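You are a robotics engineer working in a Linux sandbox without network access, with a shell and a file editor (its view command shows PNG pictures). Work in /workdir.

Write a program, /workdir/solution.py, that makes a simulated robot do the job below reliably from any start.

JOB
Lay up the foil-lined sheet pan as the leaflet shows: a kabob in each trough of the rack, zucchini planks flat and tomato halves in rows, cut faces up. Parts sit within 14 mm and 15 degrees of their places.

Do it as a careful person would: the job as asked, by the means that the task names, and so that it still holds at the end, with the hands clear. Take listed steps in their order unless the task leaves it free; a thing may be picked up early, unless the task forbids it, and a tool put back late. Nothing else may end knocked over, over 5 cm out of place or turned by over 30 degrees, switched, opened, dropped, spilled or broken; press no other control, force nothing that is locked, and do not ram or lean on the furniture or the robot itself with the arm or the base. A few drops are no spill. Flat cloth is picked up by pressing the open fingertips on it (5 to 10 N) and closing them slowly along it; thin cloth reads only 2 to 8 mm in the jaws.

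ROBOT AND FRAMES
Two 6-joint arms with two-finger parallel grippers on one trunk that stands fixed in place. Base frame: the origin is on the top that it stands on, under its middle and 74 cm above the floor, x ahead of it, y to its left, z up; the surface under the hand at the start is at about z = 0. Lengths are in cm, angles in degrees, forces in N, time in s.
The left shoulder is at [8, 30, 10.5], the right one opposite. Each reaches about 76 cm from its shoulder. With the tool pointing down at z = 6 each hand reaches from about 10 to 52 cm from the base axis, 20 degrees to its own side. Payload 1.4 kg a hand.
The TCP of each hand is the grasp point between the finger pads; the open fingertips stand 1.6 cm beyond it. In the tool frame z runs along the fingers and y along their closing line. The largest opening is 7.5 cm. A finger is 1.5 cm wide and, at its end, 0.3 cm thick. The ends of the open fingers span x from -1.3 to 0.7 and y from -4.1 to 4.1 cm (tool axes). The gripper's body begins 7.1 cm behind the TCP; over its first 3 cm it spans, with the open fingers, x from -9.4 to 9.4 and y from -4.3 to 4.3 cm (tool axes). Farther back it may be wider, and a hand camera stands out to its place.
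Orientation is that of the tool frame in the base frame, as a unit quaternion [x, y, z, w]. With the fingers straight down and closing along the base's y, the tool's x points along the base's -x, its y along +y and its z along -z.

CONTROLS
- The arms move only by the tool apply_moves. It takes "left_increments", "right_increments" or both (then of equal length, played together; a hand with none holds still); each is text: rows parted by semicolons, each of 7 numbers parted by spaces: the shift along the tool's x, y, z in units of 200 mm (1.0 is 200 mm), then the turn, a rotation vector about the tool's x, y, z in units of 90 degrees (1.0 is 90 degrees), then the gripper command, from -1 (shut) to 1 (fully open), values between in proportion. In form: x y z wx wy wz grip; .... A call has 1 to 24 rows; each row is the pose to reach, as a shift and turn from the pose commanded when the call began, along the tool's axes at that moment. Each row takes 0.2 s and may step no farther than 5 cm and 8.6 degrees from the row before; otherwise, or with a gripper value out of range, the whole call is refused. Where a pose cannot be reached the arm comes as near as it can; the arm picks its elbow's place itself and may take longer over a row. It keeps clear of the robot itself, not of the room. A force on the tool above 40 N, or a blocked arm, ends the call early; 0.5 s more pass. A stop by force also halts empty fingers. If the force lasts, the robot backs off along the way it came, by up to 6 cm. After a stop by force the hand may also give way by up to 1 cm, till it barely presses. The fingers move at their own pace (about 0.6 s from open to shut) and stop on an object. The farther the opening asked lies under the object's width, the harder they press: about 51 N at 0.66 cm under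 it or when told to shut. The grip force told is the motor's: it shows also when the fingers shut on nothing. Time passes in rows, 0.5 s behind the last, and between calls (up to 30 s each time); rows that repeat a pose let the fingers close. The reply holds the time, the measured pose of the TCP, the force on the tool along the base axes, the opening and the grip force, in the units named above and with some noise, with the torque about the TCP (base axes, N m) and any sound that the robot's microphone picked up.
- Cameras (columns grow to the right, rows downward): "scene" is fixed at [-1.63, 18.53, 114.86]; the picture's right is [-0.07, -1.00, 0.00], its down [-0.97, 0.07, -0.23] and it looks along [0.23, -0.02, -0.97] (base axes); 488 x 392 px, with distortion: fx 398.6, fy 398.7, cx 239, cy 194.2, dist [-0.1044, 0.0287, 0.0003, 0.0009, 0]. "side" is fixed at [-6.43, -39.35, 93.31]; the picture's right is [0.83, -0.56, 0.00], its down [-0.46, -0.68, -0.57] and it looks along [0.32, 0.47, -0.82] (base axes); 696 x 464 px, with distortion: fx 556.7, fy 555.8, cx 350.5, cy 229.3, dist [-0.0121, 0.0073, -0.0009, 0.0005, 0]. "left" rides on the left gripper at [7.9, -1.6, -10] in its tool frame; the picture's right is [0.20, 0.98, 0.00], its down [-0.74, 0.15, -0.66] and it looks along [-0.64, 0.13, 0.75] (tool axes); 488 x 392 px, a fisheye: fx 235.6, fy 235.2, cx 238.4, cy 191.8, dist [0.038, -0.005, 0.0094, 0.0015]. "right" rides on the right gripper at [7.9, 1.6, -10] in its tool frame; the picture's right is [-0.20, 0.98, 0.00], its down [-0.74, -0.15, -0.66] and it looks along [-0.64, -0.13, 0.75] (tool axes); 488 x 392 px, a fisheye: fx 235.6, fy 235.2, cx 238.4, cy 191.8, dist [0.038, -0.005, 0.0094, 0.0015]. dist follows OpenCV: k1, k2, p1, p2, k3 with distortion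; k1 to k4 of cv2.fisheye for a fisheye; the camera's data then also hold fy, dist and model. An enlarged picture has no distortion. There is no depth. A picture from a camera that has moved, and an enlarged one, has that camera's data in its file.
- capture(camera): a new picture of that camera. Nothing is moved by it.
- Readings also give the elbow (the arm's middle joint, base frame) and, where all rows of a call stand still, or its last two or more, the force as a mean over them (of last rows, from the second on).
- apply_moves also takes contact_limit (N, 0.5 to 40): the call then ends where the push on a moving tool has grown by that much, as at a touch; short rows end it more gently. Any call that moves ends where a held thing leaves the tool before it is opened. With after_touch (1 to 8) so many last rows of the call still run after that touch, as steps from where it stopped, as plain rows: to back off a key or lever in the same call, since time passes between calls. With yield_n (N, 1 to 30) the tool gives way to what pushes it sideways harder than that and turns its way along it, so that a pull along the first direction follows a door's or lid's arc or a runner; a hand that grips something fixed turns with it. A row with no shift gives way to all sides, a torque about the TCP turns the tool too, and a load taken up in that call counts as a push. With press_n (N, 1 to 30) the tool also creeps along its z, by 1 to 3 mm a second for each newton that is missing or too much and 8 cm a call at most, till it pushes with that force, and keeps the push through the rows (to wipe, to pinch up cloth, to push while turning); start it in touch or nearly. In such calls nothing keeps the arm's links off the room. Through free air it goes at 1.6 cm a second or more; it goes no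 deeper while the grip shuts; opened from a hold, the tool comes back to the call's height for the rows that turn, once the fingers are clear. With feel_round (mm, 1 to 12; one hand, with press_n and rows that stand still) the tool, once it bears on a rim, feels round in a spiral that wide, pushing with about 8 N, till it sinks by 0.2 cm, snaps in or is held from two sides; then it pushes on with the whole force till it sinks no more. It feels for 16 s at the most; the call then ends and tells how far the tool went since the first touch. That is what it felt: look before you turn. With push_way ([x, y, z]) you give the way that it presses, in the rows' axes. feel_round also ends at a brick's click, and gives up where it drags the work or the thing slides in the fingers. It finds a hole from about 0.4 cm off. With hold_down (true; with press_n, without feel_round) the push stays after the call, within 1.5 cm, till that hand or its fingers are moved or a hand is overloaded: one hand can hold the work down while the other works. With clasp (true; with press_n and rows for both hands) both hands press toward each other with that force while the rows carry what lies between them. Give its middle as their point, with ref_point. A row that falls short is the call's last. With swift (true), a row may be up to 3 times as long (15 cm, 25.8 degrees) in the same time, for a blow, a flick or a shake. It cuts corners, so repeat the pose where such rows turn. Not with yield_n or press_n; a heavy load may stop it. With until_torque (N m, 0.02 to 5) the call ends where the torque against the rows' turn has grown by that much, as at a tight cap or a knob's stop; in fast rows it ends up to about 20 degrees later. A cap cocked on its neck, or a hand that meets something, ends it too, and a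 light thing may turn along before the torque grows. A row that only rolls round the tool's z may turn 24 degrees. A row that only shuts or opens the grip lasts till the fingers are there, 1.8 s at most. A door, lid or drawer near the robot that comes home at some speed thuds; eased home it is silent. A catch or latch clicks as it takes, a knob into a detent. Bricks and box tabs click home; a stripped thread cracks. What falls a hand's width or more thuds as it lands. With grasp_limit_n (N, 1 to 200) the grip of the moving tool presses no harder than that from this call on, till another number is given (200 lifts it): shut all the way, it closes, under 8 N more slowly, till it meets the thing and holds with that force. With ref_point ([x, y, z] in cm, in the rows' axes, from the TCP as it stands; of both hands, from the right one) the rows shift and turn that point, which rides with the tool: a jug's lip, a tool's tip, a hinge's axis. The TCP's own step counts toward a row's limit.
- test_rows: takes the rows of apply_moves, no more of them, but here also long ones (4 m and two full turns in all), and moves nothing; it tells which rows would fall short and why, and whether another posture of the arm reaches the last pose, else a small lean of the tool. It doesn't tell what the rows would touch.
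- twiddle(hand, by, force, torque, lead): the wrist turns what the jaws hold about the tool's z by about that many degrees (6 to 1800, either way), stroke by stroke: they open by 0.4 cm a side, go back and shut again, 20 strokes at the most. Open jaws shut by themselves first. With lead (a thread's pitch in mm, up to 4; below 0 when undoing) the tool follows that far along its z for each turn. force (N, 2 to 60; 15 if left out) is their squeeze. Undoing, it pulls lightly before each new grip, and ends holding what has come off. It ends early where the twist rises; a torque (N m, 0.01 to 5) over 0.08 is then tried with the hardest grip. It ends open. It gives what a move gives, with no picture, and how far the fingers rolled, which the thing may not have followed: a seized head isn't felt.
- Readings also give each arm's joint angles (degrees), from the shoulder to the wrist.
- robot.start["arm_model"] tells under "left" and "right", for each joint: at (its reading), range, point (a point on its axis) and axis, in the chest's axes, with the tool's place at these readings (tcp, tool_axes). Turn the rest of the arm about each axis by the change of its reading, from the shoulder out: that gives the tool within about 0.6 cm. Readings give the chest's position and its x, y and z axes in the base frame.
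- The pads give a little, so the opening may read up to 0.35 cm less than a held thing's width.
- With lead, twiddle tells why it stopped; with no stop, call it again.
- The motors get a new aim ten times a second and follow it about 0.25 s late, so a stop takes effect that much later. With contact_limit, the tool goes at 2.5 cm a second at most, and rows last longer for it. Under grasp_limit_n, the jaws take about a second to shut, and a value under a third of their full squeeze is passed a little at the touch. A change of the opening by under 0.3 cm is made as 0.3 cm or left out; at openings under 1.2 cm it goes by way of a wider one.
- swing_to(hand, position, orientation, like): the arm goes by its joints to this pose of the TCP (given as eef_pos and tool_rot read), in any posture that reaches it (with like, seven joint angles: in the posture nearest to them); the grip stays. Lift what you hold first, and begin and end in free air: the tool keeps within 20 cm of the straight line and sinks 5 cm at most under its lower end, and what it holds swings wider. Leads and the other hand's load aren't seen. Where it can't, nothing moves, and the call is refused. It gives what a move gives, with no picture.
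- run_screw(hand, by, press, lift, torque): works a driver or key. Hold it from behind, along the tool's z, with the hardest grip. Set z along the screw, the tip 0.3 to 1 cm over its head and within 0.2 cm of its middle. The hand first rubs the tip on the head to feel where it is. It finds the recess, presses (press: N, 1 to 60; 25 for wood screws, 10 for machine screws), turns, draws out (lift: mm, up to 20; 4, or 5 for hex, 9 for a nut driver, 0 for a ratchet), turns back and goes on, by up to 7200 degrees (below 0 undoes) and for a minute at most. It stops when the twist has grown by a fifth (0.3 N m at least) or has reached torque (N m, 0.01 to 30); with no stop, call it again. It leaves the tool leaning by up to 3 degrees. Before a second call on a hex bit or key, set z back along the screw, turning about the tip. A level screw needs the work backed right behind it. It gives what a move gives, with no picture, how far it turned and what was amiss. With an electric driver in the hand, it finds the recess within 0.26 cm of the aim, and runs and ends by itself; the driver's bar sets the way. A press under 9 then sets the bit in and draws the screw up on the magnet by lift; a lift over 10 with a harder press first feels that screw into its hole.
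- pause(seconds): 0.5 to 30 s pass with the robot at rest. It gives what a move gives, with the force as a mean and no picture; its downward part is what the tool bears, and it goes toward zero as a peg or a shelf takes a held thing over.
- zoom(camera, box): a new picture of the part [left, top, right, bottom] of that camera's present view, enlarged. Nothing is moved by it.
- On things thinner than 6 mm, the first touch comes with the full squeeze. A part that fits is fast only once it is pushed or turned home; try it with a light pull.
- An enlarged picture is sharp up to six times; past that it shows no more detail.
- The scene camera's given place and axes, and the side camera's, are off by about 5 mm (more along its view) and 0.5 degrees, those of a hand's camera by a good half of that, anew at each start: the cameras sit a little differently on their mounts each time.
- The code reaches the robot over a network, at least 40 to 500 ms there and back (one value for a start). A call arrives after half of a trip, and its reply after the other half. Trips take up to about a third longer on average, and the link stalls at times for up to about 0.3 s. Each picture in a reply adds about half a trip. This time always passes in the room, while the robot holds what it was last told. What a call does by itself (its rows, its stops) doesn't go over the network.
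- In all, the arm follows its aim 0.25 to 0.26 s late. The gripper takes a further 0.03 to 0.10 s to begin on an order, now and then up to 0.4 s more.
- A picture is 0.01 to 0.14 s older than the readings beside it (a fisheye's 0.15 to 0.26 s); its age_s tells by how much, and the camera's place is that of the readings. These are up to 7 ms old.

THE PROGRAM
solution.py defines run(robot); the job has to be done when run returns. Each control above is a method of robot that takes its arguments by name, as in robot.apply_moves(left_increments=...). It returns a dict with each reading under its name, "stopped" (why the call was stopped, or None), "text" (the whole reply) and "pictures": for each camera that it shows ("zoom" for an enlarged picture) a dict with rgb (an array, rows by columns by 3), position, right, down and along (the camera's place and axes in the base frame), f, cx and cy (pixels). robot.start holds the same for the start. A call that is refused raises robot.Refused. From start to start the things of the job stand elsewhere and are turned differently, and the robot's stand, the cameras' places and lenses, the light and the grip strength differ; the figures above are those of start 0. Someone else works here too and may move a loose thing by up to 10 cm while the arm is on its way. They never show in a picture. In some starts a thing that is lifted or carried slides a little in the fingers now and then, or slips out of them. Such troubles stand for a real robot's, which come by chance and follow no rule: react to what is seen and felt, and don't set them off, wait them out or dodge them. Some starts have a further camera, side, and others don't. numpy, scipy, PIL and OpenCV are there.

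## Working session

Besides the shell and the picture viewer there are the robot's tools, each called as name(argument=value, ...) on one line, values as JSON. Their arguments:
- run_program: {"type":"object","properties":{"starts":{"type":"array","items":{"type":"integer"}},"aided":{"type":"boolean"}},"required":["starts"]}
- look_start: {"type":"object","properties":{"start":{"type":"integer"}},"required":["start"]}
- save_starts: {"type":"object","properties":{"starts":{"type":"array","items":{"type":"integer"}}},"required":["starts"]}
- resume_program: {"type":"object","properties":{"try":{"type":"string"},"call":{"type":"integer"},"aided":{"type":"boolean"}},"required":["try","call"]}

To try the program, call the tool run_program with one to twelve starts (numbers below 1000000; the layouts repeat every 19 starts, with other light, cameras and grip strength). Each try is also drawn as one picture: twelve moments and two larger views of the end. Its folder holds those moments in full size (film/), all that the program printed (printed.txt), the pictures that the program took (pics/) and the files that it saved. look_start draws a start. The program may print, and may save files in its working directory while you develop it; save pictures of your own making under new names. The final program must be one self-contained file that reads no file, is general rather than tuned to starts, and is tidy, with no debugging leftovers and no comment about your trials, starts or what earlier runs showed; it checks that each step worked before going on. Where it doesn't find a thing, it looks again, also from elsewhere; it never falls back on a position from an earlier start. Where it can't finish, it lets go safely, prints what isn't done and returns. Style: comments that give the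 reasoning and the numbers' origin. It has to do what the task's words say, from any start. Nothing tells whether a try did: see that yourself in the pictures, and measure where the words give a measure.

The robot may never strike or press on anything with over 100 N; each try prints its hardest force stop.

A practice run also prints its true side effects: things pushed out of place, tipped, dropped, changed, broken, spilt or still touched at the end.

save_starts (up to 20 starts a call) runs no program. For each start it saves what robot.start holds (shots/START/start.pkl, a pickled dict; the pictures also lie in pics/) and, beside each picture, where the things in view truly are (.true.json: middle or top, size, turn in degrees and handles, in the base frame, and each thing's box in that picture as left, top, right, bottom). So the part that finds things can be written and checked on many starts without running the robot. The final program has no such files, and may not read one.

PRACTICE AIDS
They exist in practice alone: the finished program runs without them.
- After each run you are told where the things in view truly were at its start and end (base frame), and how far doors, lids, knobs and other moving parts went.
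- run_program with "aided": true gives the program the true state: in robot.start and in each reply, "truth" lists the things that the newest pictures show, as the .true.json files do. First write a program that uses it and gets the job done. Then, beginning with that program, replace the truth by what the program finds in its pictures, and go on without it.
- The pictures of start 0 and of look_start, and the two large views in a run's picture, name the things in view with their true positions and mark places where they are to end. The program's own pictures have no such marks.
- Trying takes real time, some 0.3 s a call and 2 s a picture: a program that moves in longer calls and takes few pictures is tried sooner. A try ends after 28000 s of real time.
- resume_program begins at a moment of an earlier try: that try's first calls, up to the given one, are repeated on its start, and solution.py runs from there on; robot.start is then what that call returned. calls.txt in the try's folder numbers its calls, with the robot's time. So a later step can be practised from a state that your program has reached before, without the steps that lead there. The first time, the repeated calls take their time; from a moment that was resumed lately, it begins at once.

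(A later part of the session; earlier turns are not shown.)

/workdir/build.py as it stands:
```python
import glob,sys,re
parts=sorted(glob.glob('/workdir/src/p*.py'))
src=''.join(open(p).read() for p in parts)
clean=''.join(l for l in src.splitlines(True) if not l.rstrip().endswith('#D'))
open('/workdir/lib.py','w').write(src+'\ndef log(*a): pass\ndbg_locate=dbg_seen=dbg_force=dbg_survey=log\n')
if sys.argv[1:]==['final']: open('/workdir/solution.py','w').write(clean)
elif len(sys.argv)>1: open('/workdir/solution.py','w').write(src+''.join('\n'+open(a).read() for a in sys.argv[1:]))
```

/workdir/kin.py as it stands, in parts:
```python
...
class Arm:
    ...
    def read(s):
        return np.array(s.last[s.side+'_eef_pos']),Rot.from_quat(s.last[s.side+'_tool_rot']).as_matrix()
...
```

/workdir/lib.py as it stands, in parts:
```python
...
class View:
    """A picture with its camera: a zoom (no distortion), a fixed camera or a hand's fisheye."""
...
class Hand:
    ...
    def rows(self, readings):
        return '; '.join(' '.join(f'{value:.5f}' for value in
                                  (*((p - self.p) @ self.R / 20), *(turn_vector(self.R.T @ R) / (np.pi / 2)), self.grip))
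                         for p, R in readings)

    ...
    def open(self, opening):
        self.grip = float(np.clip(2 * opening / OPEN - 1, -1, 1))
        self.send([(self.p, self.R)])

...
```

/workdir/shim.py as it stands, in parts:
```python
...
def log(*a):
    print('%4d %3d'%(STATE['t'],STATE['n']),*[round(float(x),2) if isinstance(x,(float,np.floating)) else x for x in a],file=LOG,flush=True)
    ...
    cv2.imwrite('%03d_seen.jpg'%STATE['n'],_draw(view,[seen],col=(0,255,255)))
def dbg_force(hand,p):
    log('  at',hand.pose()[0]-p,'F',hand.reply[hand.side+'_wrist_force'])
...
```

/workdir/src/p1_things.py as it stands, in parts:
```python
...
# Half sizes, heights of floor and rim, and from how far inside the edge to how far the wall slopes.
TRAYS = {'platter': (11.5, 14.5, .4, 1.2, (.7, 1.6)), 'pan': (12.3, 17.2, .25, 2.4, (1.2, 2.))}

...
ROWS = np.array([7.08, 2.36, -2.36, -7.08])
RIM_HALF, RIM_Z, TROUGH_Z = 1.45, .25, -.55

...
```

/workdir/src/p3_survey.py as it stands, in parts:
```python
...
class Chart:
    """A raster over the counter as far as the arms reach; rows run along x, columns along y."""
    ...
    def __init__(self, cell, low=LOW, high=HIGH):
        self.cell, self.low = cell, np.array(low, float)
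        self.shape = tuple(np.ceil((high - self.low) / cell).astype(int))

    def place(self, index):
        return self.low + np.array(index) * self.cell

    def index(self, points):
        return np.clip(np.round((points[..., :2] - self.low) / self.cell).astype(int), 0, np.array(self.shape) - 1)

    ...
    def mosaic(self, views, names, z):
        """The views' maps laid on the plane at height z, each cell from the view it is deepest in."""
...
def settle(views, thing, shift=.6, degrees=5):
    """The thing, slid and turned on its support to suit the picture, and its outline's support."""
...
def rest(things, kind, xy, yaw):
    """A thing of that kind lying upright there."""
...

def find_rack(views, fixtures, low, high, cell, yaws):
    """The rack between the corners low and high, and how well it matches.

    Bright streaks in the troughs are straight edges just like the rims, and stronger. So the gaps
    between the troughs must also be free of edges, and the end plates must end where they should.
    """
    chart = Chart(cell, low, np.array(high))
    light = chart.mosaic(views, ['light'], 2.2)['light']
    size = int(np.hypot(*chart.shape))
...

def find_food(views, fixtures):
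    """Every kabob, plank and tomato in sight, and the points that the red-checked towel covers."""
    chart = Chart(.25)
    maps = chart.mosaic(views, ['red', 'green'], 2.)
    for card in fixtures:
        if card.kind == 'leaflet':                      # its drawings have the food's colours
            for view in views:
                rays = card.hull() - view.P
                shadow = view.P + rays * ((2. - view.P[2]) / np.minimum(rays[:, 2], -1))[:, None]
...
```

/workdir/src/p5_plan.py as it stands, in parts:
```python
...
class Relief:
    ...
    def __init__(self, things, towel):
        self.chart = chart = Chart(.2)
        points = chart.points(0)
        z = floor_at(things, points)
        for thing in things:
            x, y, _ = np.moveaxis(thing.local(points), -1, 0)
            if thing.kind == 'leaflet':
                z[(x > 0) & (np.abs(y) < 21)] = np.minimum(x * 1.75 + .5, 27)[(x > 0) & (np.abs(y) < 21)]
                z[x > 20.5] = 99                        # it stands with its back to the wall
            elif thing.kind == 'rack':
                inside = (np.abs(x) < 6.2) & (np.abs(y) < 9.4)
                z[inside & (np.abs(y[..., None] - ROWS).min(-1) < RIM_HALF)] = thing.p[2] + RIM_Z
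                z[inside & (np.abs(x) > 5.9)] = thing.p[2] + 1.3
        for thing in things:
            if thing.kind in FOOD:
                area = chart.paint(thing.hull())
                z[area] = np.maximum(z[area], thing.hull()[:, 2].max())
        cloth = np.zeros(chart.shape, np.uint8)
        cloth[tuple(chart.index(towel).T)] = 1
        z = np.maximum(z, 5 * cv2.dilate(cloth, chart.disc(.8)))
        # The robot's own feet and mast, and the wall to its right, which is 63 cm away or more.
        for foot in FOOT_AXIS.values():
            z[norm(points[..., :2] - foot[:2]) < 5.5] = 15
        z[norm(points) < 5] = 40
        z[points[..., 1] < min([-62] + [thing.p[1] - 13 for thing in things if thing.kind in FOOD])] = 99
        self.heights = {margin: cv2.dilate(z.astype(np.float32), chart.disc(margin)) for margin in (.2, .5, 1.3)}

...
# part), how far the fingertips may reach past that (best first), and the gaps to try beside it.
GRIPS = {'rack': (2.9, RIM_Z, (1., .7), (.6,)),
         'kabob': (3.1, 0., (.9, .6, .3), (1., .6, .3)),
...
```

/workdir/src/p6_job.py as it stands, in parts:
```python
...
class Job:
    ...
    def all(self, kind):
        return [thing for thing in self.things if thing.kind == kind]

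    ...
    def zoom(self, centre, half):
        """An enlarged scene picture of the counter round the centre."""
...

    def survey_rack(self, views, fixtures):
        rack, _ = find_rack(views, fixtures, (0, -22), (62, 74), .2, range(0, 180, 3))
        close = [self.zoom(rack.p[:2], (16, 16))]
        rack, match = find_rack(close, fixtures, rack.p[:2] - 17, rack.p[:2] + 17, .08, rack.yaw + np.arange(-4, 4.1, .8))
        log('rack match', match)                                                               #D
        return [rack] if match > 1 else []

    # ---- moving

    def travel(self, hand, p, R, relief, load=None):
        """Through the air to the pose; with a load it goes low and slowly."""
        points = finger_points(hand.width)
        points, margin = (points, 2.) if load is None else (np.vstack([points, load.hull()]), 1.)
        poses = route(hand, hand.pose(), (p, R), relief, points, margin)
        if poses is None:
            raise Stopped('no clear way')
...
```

View /workdir/v/c.png

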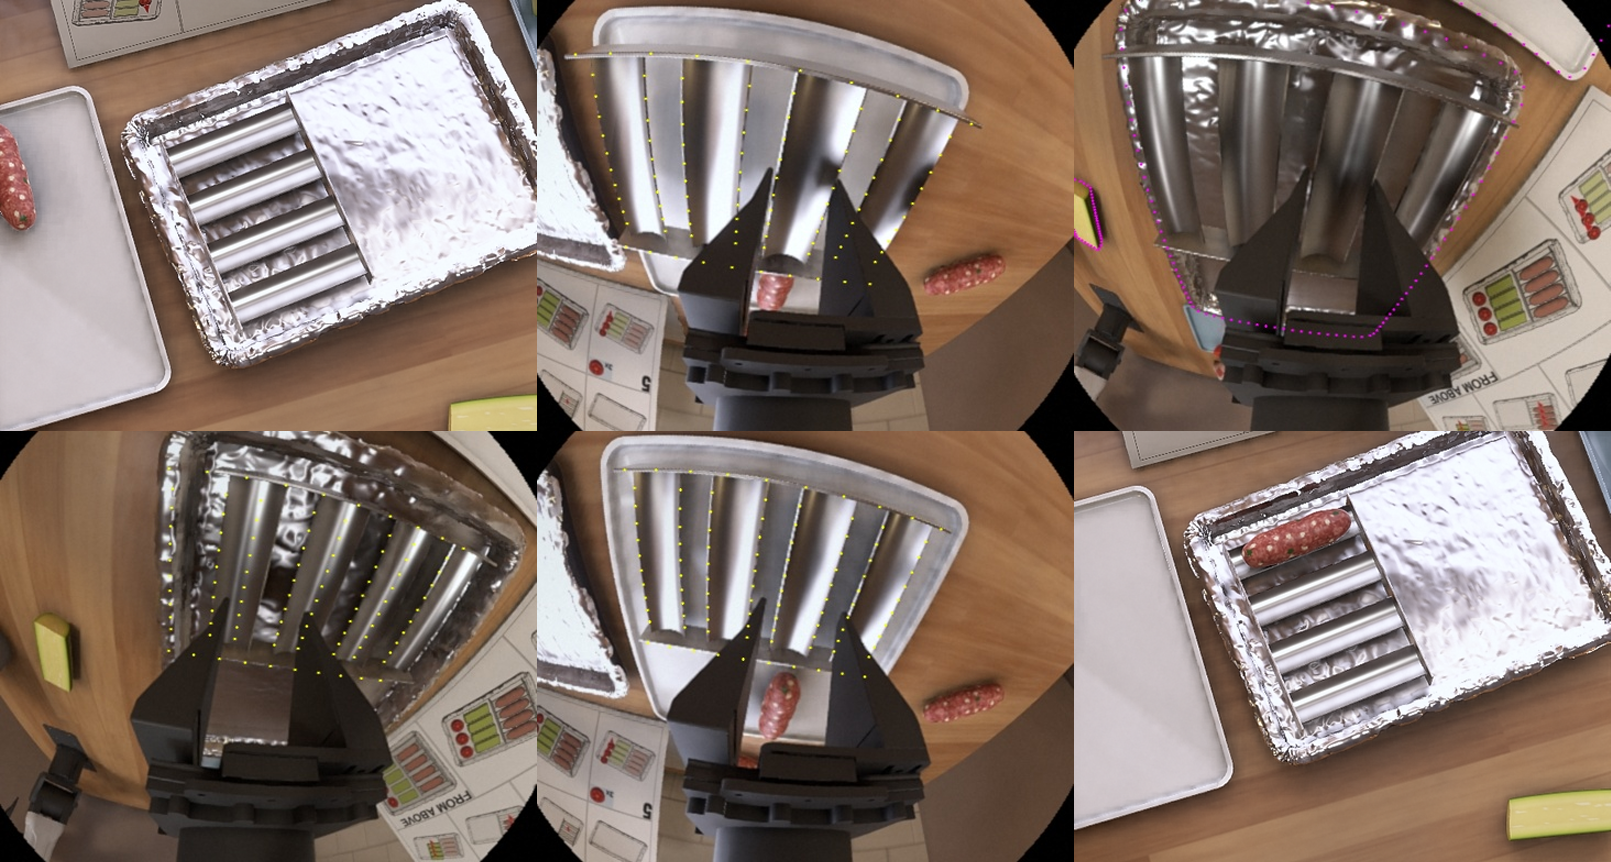

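```bash
cd /workdir
python3 - <<'EOF'
s=open('src/p3_survey.py').read()
a=s.index("def find_rack");b=s.index("def find_food")
s=s[:a]+'''def rack_cues(light, red, cell):
    """Maps of the signs that the rack's middle is at a cell, its troughs running down the rows.

    Bright streaks in the troughs are straight edges just like the rims, and stronger. So it also
    counts that the troughs are streaked and smooth (or hold kabobs) and the gaps between them are
    not, and that the end plates end where they should.
    """
    def cells(length):
        return int(length / cell) | 1

    def slope(image):
        return cv2.Sobel(image, -1, 1, 0, ksize=1) / cell

    def soften(strength, half):
        return strength / (strength + half)

    def mean_at(image, rows, columns, width=0):
        image = cv2.blur(image, (cells(width), 1))
        return np.mean([np.roll(image, (-round(r / cell), -round(c / cell)), (0, 1)) for r in rows for c in columns], 0)

    straight = np.abs(cv2.blur(slope(light), (1, cells(10))))
    sharp = cv2.dilate(np.maximum(straight - cv2.blur(straight, (cells(.7), 1)), 0), np.ones((1, cells(.25))))
    across = slope(light.T).T
    rough = cv2.blur(soften(np.abs(cv2.GaussianBlur(across, (0, 0), .1 / cell)), .2) * (1 - red), (1, cells(9)))
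    plates = soften(cv2.dilate(np.abs(cv2.blur(across, (cells(2.2), 1))), np.ones((cells(.4), 1))), .4)
    streaks = np.maximum(soften(straight, .4), cv2.blur(red, (1, cells(9))))
    gaps = (-9.4, -4.72, 0, 4.72, 9.4)
    return np.array([mean_at(soften(sharp, .2), [0], np.r_[ROWS - RIM_HALF, ROWS + RIM_HALF]),
                     mean_at(streaks, [0], ROWS, 2.8), mean_at(streaks, [0], gaps, 1.1),
                     mean_at(rough, [0], ROWS, 2.5), mean_at(rough, [0], gaps, 1.3),
                     mean_at(plates, (-6.05, 6.05), (-8.2, -4.7, 0, 4.7, 8.2)),
                     mean_at(plates, (-6.05, 6.05), (-10.9, 10.9))])


RACK_WEIGHTS = np.array([1, 1, -1, -2, 1.5, 1, -.5], np.float32)


def find_rack(views, fixtures, chart, yaws, expected=None):
    """The rack within the chart, and how well it matches. In doubt it is where it is expected."""
    maps = chart.mosaic(views, ['light', 'red'], 2.2)
    size = int(np.hypot(*chart.shape))
    found = []
    for yaw in yaws:
        M = cv2.getRotationMatrix2D((chart.shape[1] / 2, chart.shape[0] / 2), -yaw, 1)
        M[:, 2] += (size - np.array(chart.shape[::-1])) / 2
        turned = [cv2.warpAffine(image, M, (size, size), borderMode=cv2.BORDER_REPLICATE) for image in maps.values()]
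        score = np.tensordot(RACK_WEIGHTS, rack_cues(*turned, chart.cell), 1)
        if expected is not None:
            at = M @ [*chart.index(expected.p)[::-1], 1]
            score += cv2.circle(np.zeros_like(score), (int(at[0]), int(at[1])), int(.7 / chart.cell), .25, -1)
        _, best, _, at = cv2.minMaxLoc(score)
        found.append((best, chart.place((cv2.invertAffineTransform(M) @ [*at, 1])[::-1]), yaw))
    best, xy, yaw = max(found, key=lambda item: item[0])
    return settle(views, rest(fixtures, 'rack', xy, yaw), .15, 1)[0], best


'''+s[b:]
s=s.replace("np.ceil((high - self.low) / cell)","np.ceil((np.array(high) - self.low) / cell)")
open('src/p3_survey.py','w').write(s)
s=open('src/p6_job.py').read()
a=s.index("    def survey_rack");b=s.index("    # ---- moving")
s=s[:a]+'''    def survey_rack(self, views, fixtures):
        """The rack, from a close picture of where it should be, or else of wherever it seems to be."""
        for expected in self.all('rack') + [None]:
            rough = expected or find_rack(views, fixtures, Chart(.2, (0, -24), (64, 76)), range(0, 180, 3))[0]
            close = self.zoom(rough.p[:2], (15, 15))
            rack, match = find_rack([close], fixtures, Chart(.08, rough.p[:2] - 16, rough.p[:2] + 16),
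                                    rough.yaw + np.arange(-4, 4.1, .8), expected)
            dbg_rack(self, close, rack, match, fixtures)                                       #D
            if match > (1.4 if expected else 1.1):
                return [rack]
        return []

'''+s[b:]
open('src/p6_job.py','w').write(s)
s=open('src/p1_things.py').read()
s=s.replace("1.45, .25, -.55","1.45, .25, -.35").replace("'pan': (12.3, 17.2, .25,","'pan': (12.3, 17.2, .4,")
open('src/p1_things.py','w').write(s)
s=open('src/p5_plan.py').read()
s=s.replace("'rack': (2.9, RIM_Z, (1., .7), (.6,))","'rack': (3.5, RIM_Z, (1., .7), (.38,))").replace(".min(-1) < RIM_HALF)]",".min(-1) < 1.65)]")
open('src/p5_plan.py','w').write(s)
s=open('shim.py').read()
s=s.replace("def dbg_force","""RACKS=[]
def dbg_rack(job,view,rack,match,fixtures):
    T=job.robot.truth.get(STATE['n'],[]);tr=[t for t in T if 'rack' in t['name']]
    log('rack',rack.p,rack.yaw,'match',match,'truth',[(t['centre'],t['yaw']) for t in tr])
    v=copy.copy(view);v.maps=None;v.free=None
    RACKS.append((v,T,[(t.kind,t.p,t.R) for t in fixtures],(rack.p,rack.R),match))
    pickle.dump([(r[0].__dict__,*r[1:]) for r in RACKS],open('racks.pkl','wb'))
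def dbg_force""")
open('shim.py','w').write(s)
s=open('build.py').read()
s=s.replace("dbg_locate=","dbg_rack=dbg_locate=")
open('build.py','w').write(s)
EOF
cat >> dev.py <<'EOF'
import json
def load_view(path):
    d=json.load(open(path[:-4]+'.json'));d['rgb']=cv2.imread(path)[...,::-1].copy();return View(d)
EOF
python3 build.py shim.py; cat runs/010_start14/pics/085_zoom.json | head -c 400; cat > c8.py <<'EOF'
from dev import *
def prof(v,p,yaw):
    ch=Chart(.08,p[:2]-16,p[:2]+16);maps=ch.mosaic([v],['light','red'],2.2);size=int(np.hypot(*ch.shape))
    M = cv2.getRotationMatrix2D((ch.shape[1] / 2, ch.shape[0] / 2), -yaw, 1);M[:, 2] += (size - np.array(ch.shape[::-1])) / 2
    C=rack_cues(*[cv2.warpAffine(i,M,(size,size),borderMode=cv2.BORDER_REPLICATE) for i in maps.values()],.08);S=np.tensordot(RACK_WEIGHTS,C,1)
    c=size//2;m=np.zeros_like(S);cv2.circle(m,(c,c),9,1,-1)
    for k in(S-9*(1-m),S-9*cv2.dilate(m,np.ones((9,9)))):
        i=np.unravel_index(k.argmax(),k.shape);print('  ',(np.array(i)-c)*.08,S[i].round(2),C[:,i[0],i[1]])
if __name__=='__main__':
  for f,p,yaw in(('046',(30.45,39.18),.6),('085',(35.8,16.2),96.5)): prof(load_view(f'runs/010_start14/pics/{f}_zoom.png'),np.array(p),yaw)
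  prof(load_view(sorted(glob.glob('runs/010_start14/pics/*zoom.png'))[-1]),np.array([35.2,15.6]),96)
EOF
python3 c8.py
```

```text
{"position": [-3.67, 30.24, 123.42], "right": [-0.2687, -0.9632, 0.0], "down": [-0.9209, 0.2569, -0.2931], "along": [0.2823, -0.0788, -0.9561], "f": 1336.7, "cx": 205.9, "cy": 234.4, "age_s": 0.107}   [0.32 0.  ] 2.01 [0.96 0.6  0.35 0.18 0.26 0.91 0.27]
   [-1.44  0.  ] 1.6 [0.96 0.59 0.35 0.21 0.25 0.69 0.47]
   [-0.48  0.48] 2.22 [0.96 0.71 0.72 0.16 0.61 0.94 0.53]
   [1.04 0.56] 1.88 [0.92 0.7  0.67 0.18 0.64 0.67 0.69]
   [0.16 0.08] 2.13 [0.9  0.73 0.68 0.16 0.59 0.92 0.59]
   [1.6  0.08] 1.83 [0.92 0.7  0.67 0.19 0.6  0.72 0.74]
```

```bash
cd /workdir; ls; wc -l src/*.py shim.py
```

```text
a1.py
a2.py
a3.py
a4.py
a5.py
a6.py
a7.py
b1.py
b2.py
b3.py
build.py
c1.py
c2.py
c3.py
c4.py
c5.py
c6.py
c7.py
c8.py
cam.py
dev.py
e1.py
e2.py
kin.py
lib.py
mont.py
o1.txt
o2.txt
pics
poses.pkl
rackviews.pkl
rect_leaf.py
runs
shim.py
shots
solution.py
src
start0
truth.py
v
vis.py
   60 src/p0_base.py
  101 src/p1_things.py
  165 src/p2_view.py
  237 src/p3_survey.py
  223 src/p4_arm.py
  206 src/p5_plan.py
  234 src/p6_job.py
   59 shim.py
 1285 total
```

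```bash
cd /workdir; cat src/p0*.py src/p1*.py src/p2*.py
```

```text
"""Lay up the sheet pan as its leaflet shows: rack, kabobs, zucchini planks, tomato halves.

The work goes in rounds. With both arms parked, the scene camera tells where everything lies; the
first part of the leaflet's order that is not yet in its place is then moved by one hand. A part
that was shifted by someone, slipped or landed badly is simply met again in the next round.

The arms' readings are off by millimetres and degrees, so each hand finds its true pose by fitting
the outlines of the surveyed things to its own picture, and learns its error as it goes.

Lengths are in cm. Angles are in degrees, except in rotation vectors (radians). All places are in
the base frame as the scene camera sees it.
"""
import copy
import itertools

import cv2
import numpy as np
from scipy.spatial.transform import Rotation

# ---------------------------------------------------------------- geometry

UP = np.array([0., 0., 1.])


def turn(vector):
    return Rotation.from_rotvec(np.array(vector, float)).as_matrix()


def turn_vector(R):
    return Rotation.from_matrix(R).as_rotvec()


def about(axis, degrees):
    """Rotation about base axis 0, 1 or 2."""
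    c, s = np.cos(np.radians(degrees)), np.sin(np.radians(degrees))
    i, j = (axis + 1) % 3, (axis + 2) % 3
    R = np.eye(3)
    R[i, i], R[i, j], R[j, i], R[j, j] = c, -s, s, c
    return R


def wrap(degrees, period=360):
    return (degrees + period / 2) % period - period / 2


def heading(vector):
    return np.degrees(np.arctan2(vector[1], vector[0]))


def norm(vectors):
    return np.linalg.norm(vectors, axis=-1)


def grid(*axes):
    return np.array(list(itertools.product(*axes)), float)


def ramp(value, low, high):
    return np.clip((value - low) / (high - low), 0, 1)


# ---------------------------------------------------------------- the things

def ring(radius, z):
    a = np.radians(np.arange(0, 360, 15))
    return np.c_[radius * np.cos(a), radius * np.sin(a), np.full(len(a), z)]


def rounded(a, b, radius, z):
    return np.array([[sx * (a - radius + radius * np.cos(t)), sy * (b - radius + radius * np.sin(t)), z]
                     for sx in (1, -1) for sy in (1, -1) for t in np.radians([0, 30, 60, 90])])


# Convex hulls about each thing's middle, as measured in close pictures. x runs along a kabob or a
# plank, and across the short side of the pan and the platters.
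HULL = {
    'tomato': np.vstack([ring(r, 1.15 - d) for d, r in ((0, 2.4), (.7, 2.35), (1.4, 2.), (2., 1.5), (2.3, 1.))]),
    'plank': np.array([[x + .12 * y * s * k, y * s * k, .9 - d] for s in (1, -1)
                       for d, k in ((0, 1), (.6, .97), (1.2, .83), (1.8, .55))
                       for x, y in ((-4.43, 1.75), (0, 1.83), (4.43, 1.75))]),
    'kabob': np.vstack([ring(r, s * x)[:, ::-1] for s in (1, -1)
                        for x, r in ((0, 1.55), (3, 1.5), (4.1, 1.25), (4.8, .8), (5.2, .15))]),
    'rack': grid((-6.2, 6.2), (-9.4, 9.4), (-1.3, 1.3)),
    'platter': np.vstack([rounded(11.5, 14.5, 1.8, .6), rounded(11.5, 14.5, 1.8, .4), rounded(10.7, 13.7, 1.5, -.6)]),
    'pan': np.vstack([rounded(12.3, 17.2, 1.8, 1.), rounded(12.3, 17.2, 1.8, .5), rounded(10.5, 15.3, 1.5, -1.2)]),
    # A folded card, about the middle of its front foot; x points to the wall behind it.
    'leaflet': np.array([[x, y, z] for x, z in ((0, 0), (15.3, 26.5), (19.3, 0)) for y in (-21, 21)]),
}
HALF_HEIGHT = {kind: -points[:, 2].min() for kind, points in HULL.items()}
COLOUR = {'tomato': 'red', 'kabob': 'red', 'plank': 'green', 'rack': 'sharp', 'fingers': 'sharp',
          'pan': 'pale', 'platter': 'pale', 'leaflet': 'pale'}
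FOOD = ('kabob', 'plank', 'tomato')
# Half the extent of the part on which each thing rests.
FOOT = {'tomato': (1.2, 1.2, 0), 'plank': (4, 1, 0), 'kabob': (4, .3, 0), 'rack': (6.1, 9, 0)}
# Half sizes, heights of floor and rim, and from how far inside the edge to how far the wall slopes.
TRAYS = {'platter': (11.5, 14.5, .4, 1.2, (.7, 1.6)), 'pan': (12.3, 17.2, .4, 2.4, (1.2, 2.))}

# The rack is four open half-pipes along its x between two end plates.
ROWS = np.array([7.08, 2.36, -2.36, -7.08])
RIM_HALF, RIM_Z, TROUGH_Z = 1.45, .25, -.35

# A finger's two edges as its hand's camera sees them, from the tip up, with the jaws wide open
# (tool axes; averaged over many pictures).
FINGER_EDGES = np.array([[[-.37, 3.75, 1.54], [-1.49, 3.75, .34], [-2.43, 3.75, -.96], [-3.15, 3.75, -2.36]],
                         [[.53, 4.11, 1.54], [.53, 4.31, .34], [.53, 4.56, -.96], [.53, 5.13, -2.36]]])

# Things that are found by straight edges: the ends of each edge, and the points to look at per edge.
LINES = {
    'rack': (np.array([[[-5.4, y + s * RIM_HALF, RIM_Z], [5.4, y + s * RIM_HALF, RIM_Z]] for y in ROWS for s in (1, -1)]
                      + [[[s * 6.05, -9.4, 1.3], [s * 6.05, 9.4, 1.3]] for s in (1, -1)]), 10),
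    'fingers': (np.array([edge[i:i + 2] * [1, s, 1] for edge in FINGER_EDGES for i in range(3) for s in (1, -1)]), 4),
}


class Thing:
    def __init__(self, kind, p, R):
        self.kind, self.p, self.R = kind, np.array(p, float), R

    @property
    def yaw(self):
        return heading(self.R[:, 0])

    def hull(self):
        return HULL[self.kind] @ self.R.T + self.p

    def local(self, points):
        return (points - self.p) @ self.R

    def moved(self, motion, pivot):
        """The thing after a shift (motion[:3]) and a turn (motion[3:]) about the pivot."""
        Q = turn(motion[3:])
        return Thing(self.kind, pivot + motion[:3] + Q @ (self.p - pivot), Q @ self.R)

    def outline(self, eye):
        """Points on the edges that show from the eye, and the edges' directions, anticlockwise."""
        if self.kind in LINES:
            ends, count = LINES[self.kind]
            a, b = np.split(ends @ self.R.T + self.p, 2, axis=1)
            points = a + (b - a) * (np.arange(count)[:, None] + .5) / count
            along = np.broadcast_to((b - a) / norm(b - a)[..., None], points.shape)
            return points.reshape(-1, 3), along.reshape(-1, 3)
        corners = self.hull()
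        if self.kind in FOOD:
            view, step = (self.p - eye) / norm(self.p - eye), .5
        else:
            view, step = -UP, 1.2
        u = np.cross(view, [.31, .72, .62])             # any direction that is not a line of sight
        u /= norm(u)
        rays = corners - eye
        flat = np.c_[rays @ u, rays @ np.cross(u, view)] / np.maximum(rays @ view, .4)[:, None]
        loop = corners[cv2.convexHull(flat.astype(np.float32), returnPoints=False)[:, 0]]
        loop = np.vstack([loop, loop[:1]])
        s = np.r_[0, np.cumsum(norm(np.diff(loop, axis=0)))]
        t = np.arange(step / 2, s[-1], step)
        behind, points, ahead = (np.stack([np.interp((t + d) % s[-1], s, loop[:, i]) for i in range(3)], 1)
                                 for d in (-.15, 0, .15))
        along = (ahead - behind) / norm(ahead - behind)[:, None]
        if self.kind == 'leaflet':                      # higher up, the pale wall is behind it
            return points[points[:, 2] < 5], along[points[:, 2] < 5]
        return points, along


# ---------------------------------------------------------------- pictures

COUNTER = grid(range(-4, 67, 5), range(-60, 71, 5), [0])       # surely on the counter's top


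def sample(image, uv):
    flat = uv.reshape(-1, uv.shape[-2], 2).astype(np.float32)
    return cv2.remap(image, flat[..., 0], flat[..., 1], cv2.INTER_LINEAR, borderValue=0).reshape(uv.shape[:-1])


def colour_maps(rgb, counter):
    """How red, how green and how pale (not wood) each pixel is, from 0 to 1.

    In logarithms of colour ratios, brightness drops out and a colour cast is a mere shift. Wood
    and all grey things lie on one line there, so the pixels that show the counter tell the shift.
    Meat lies 0.28 to one side of that line, tomato more, zucchini 0.26 to the other side; grey
    lies 0.45 along it from wood, and the blue platter 0.6.
    """
    smooth = cv2.GaussianBlur(rgb.astype(np.float32), (0, 0), .7)
    log = np.log(smooth + 8)
    u, v = log[..., 0] - log[..., 1], log[..., 2] - log[..., 1]
    across, along = .8 * u + .6 * v, .8 * v - .6 * u
    lit = (smooth.max(2) > 40) & (smooth.max(2) < 245) & (np.abs(across) < .18)
    wood = lit & counter & (along < -.33)
    if wood.mean() > .03:
        across, along = across - np.median(across[wood]), along - np.median(along[wood])
    elif lit.any():
        across, along = across - np.median(across[lit]), along + .53    # wood's usual place
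    return {'red': ramp(across, .07, .22),
            'green': ramp(-across - .25 * np.maximum(along - .15, 0), .05, .2),
            'pale': ramp(along, .08, .26),
            'across': across, 'along': along,
            'light': np.log(rgb.astype(np.float32).mean(2) + 30)}


class View:
    """A picture with its camera: a zoom (no distortion), a fixed camera or a hand's fisheye."""

    def __init__(self, picture):
        self.rgb = picture['rgb']
        self.P = np.array(picture['position'], float)
        u, _, v = np.linalg.svd(np.array([picture['right'], picture['down'], picture['along']], float).T)
        self.R = u @ v
        self.f = np.array([picture['f'], picture.get('fy', picture['f'])])
        self.c = np.array([picture['cx'], picture['cy']])
        self.fisheye = picture.get('model') == 'fisheye'
        self.dist = picture.get('dist')
        self.free = np.ones(self.rgb.shape[:2], np.float32)     # 0 where the hand itself is in the way
        self.maps = colour_maps(self.rgb, self.paint(COUNTER) > 0)

    def placed(self, P, R):
        view = copy.copy(self)
        view.P, view.R = P, R
        return view

    def project(self, points):
        q = (points - self.P) @ self.R
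        k = self.dist
        if self.fisheye:
            r = norm(q[..., :2]) + 1e-9
            t = np.minimum(np.arctan2(r, q[..., 2]), 1.5)       # far outside the picture anyway
            m = q[..., :2] * (t * np.polyval([*k[3::-1], 1], t * t) / r)[..., None]
        else:
            m = q[..., :2] / np.maximum(q[..., 2:], 1e-3)
            if k is not None:                           # the tangential terms are under 0.2 px
                m = m * np.polyval([k[4], k[1], k[0], 1], np.minimum((m * m).sum(-1), 1))[..., None]
        return m * self.f + self.c

    def margin(self, uv):
        """How many pixels inside the frame."""
        return np.minimum(uv, np.array(self.free.shape[::-1]) - 1 - uv).min(-1)

    def paint(self, points):
        """Mask of the convex hull of the points."""
        mask = np.zeros(self.free.shape, np.uint8)
        cv2.fillConvexPoly(mask, cv2.convexHull(np.round(self.project(points)).clip(-9e3, 9e3).astype(np.int32)), 1)
        return mask

    def edges(self, colour, points, along, reach):
        """Looks across each outline point for its edge, about `reach` pixels to either side.

        Returns the outward normals, the edges' offsets in pixels, a belief from 0 to 1 in each,
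        and which points can be seen at all.
        """
        uv = self.project(points)
        tangent = self.project(points + .05 * along) - uv
        tangent /= norm(tangent)[:, None] + 1e-9
        normal = np.c_[-tangent[:, 1], tangent[:, 0]]
        half, k = int(2.5 * reach) + 2, max(2, int(reach / 2))
        line = uv[:, None] + (np.arange(-half - k, half + k) + .5)[:, None] * normal[:, None]
        hidden = sample(self.free, line) < .99
        if colour == 'sharp':
            # Bare metal has no colour of its own: take any sudden change of brightness that
            # keeps on along the line, which the foil's crinkles do not.
            light = np.mean([sample(self.maps['light'], line + d * tangent[:, None]) for d in range(-6, 7, 2)], 0)
            change = np.abs(np.diff(light, axis=1))
            change = cv2.GaussianBlur(change, (3, 1), .8) - cv2.blur(change, (9, 1))
            step = ramp(change[:, k - 1:1 - k], 0, .06)
        else:
            total = np.cumsum(np.pad(sample(self.maps[colour], line), ((0, 0), (1, 0))), 1)
            step = np.maximum(2 * total[:, k:-k] - total[:, :-2 * k] - total[:, 2 * k:], 0) / k
        blocked = np.cumsum(np.pad(hidden, ((0, 0), (1, 0))), 1)
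        strength = (step * (blocked[:, 2 * k:] == blocked[:, :-2 * k])) ** 3
        offsets = np.arange(-half, half + 1)
        rated = strength * np.exp(-.5 * (offsets / reach) ** 2)
        peak = strength * (np.abs(offsets - offsets[rated.argmax(1)][:, None]) <= k)
        offset = (peak * offsets).sum(1) / (peak.sum(1) + 1e-9)
        best = rated.max(1)
        return normal, offset, best / (best + .03), ~hidden[:, half + k - 2:half + k + 2].any(1)

    def support(self, thing):
        """The share of the thing's visible outline that has an edge, and the share that is visible."""
        points, along = thing.outline(self.P)
        _, offset, belief, seen = self.edges(COLOUR[thing.kind], points, along, 2)
        return (belief * np.exp(-.5 * (offset / 2) ** 2))[seen].sum() / max(seen.sum(), 1), seen.mean()


def fit(view, things, pivot, cov, reaches, start=None):
    """The rigid motion of the things about the pivot that lays their outlines on the picture's edges.

    cov is what is known of the motion beforehand. The search narrows over `reaches` (pixels).
    Returns the motion, the information that the picture gave on it, and a score for comparing fits.
    """
    motion = np.zeros(6) if start is None else start
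    prior = np.linalg.inv(cov)
    for reach in reaches:
        rows, offsets, weights, score = [], [], [], 0
        for thing in things:
            colour = COLOUR[thing.kind]
            points, along = thing.moved(motion, pivot).outline(view.P)
            normal, offset, belief, seen = view.edges(colour, points, along, reach)
            uv = view.project(points)
            slope = np.stack([((view.project(points + .01 * d) - uv) * normal).sum(1) / .01 for d in np.eye(3)], 1)
            # Outlines are known to about 0.1 cm (food, rack) or 0.2 cm (foil, platters), and
            # neighbouring points share their errors, so each counts as a quarter.
            noise = np.hypot(max(1, reach / 2), norm(slope) * (.15 if colour == 'pale' else .06))
            rows.append(np.c_[slope, np.cross(points - pivot - motion[:3], slope)] / noise[:, None])
            offsets.append(offset / noise)
            weights.append(belief * seen / 4)
            score += ((belief * np.exp(-.5 * (offset / noise / 1.3) ** 2) - .3) * seen).sum()
        J, offsets, weights = np.vstack(rows), np.concatenate(offsets), np.concatenate(weights)
        step = np.zeros(6)
        for _ in range(4):                              # reweighting lets false edges drop out
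            w = weights / (1 + (offsets - J @ step) ** 2)
            information = J.T @ (J * w[:, None])
            step = np.linalg.solve(information + prior, J.T @ (w * offsets) - prior @ motion)
        motion = motion + step
    return motion, information, score - motion @ prior @ motion


def spread(shift, degrees):
    """Covariance of a motion from its standard deviations."""
    return np.diag(np.r_[np.ones(3) * shift, np.radians(np.ones(3) * degrees)] ** 2)


def best_fit(view, things, pivot, cov, tries):
    """fit, begun from several guesses so that a neighbouring edge does not catch it."""
    guesses = np.random.default_rng(0).multivariate_normal(np.zeros(6), cov * .7, tries)
    guesses[0] = 0
    wide = np.sqrt(cov[:3, :3].trace() / 3) * view.f[0] / norm(pivot - view.P)
    reaches = np.geomspace(np.clip(1.3 * wide, 4, 14), 2.5, 5)
    rough = max((fit(view, things, pivot, cov, reaches, guess) for guess in guesses), key=lambda result: result[2])
    return fit(view, things, pivot, cov, (2, 2, 1.5), rough[0])
```

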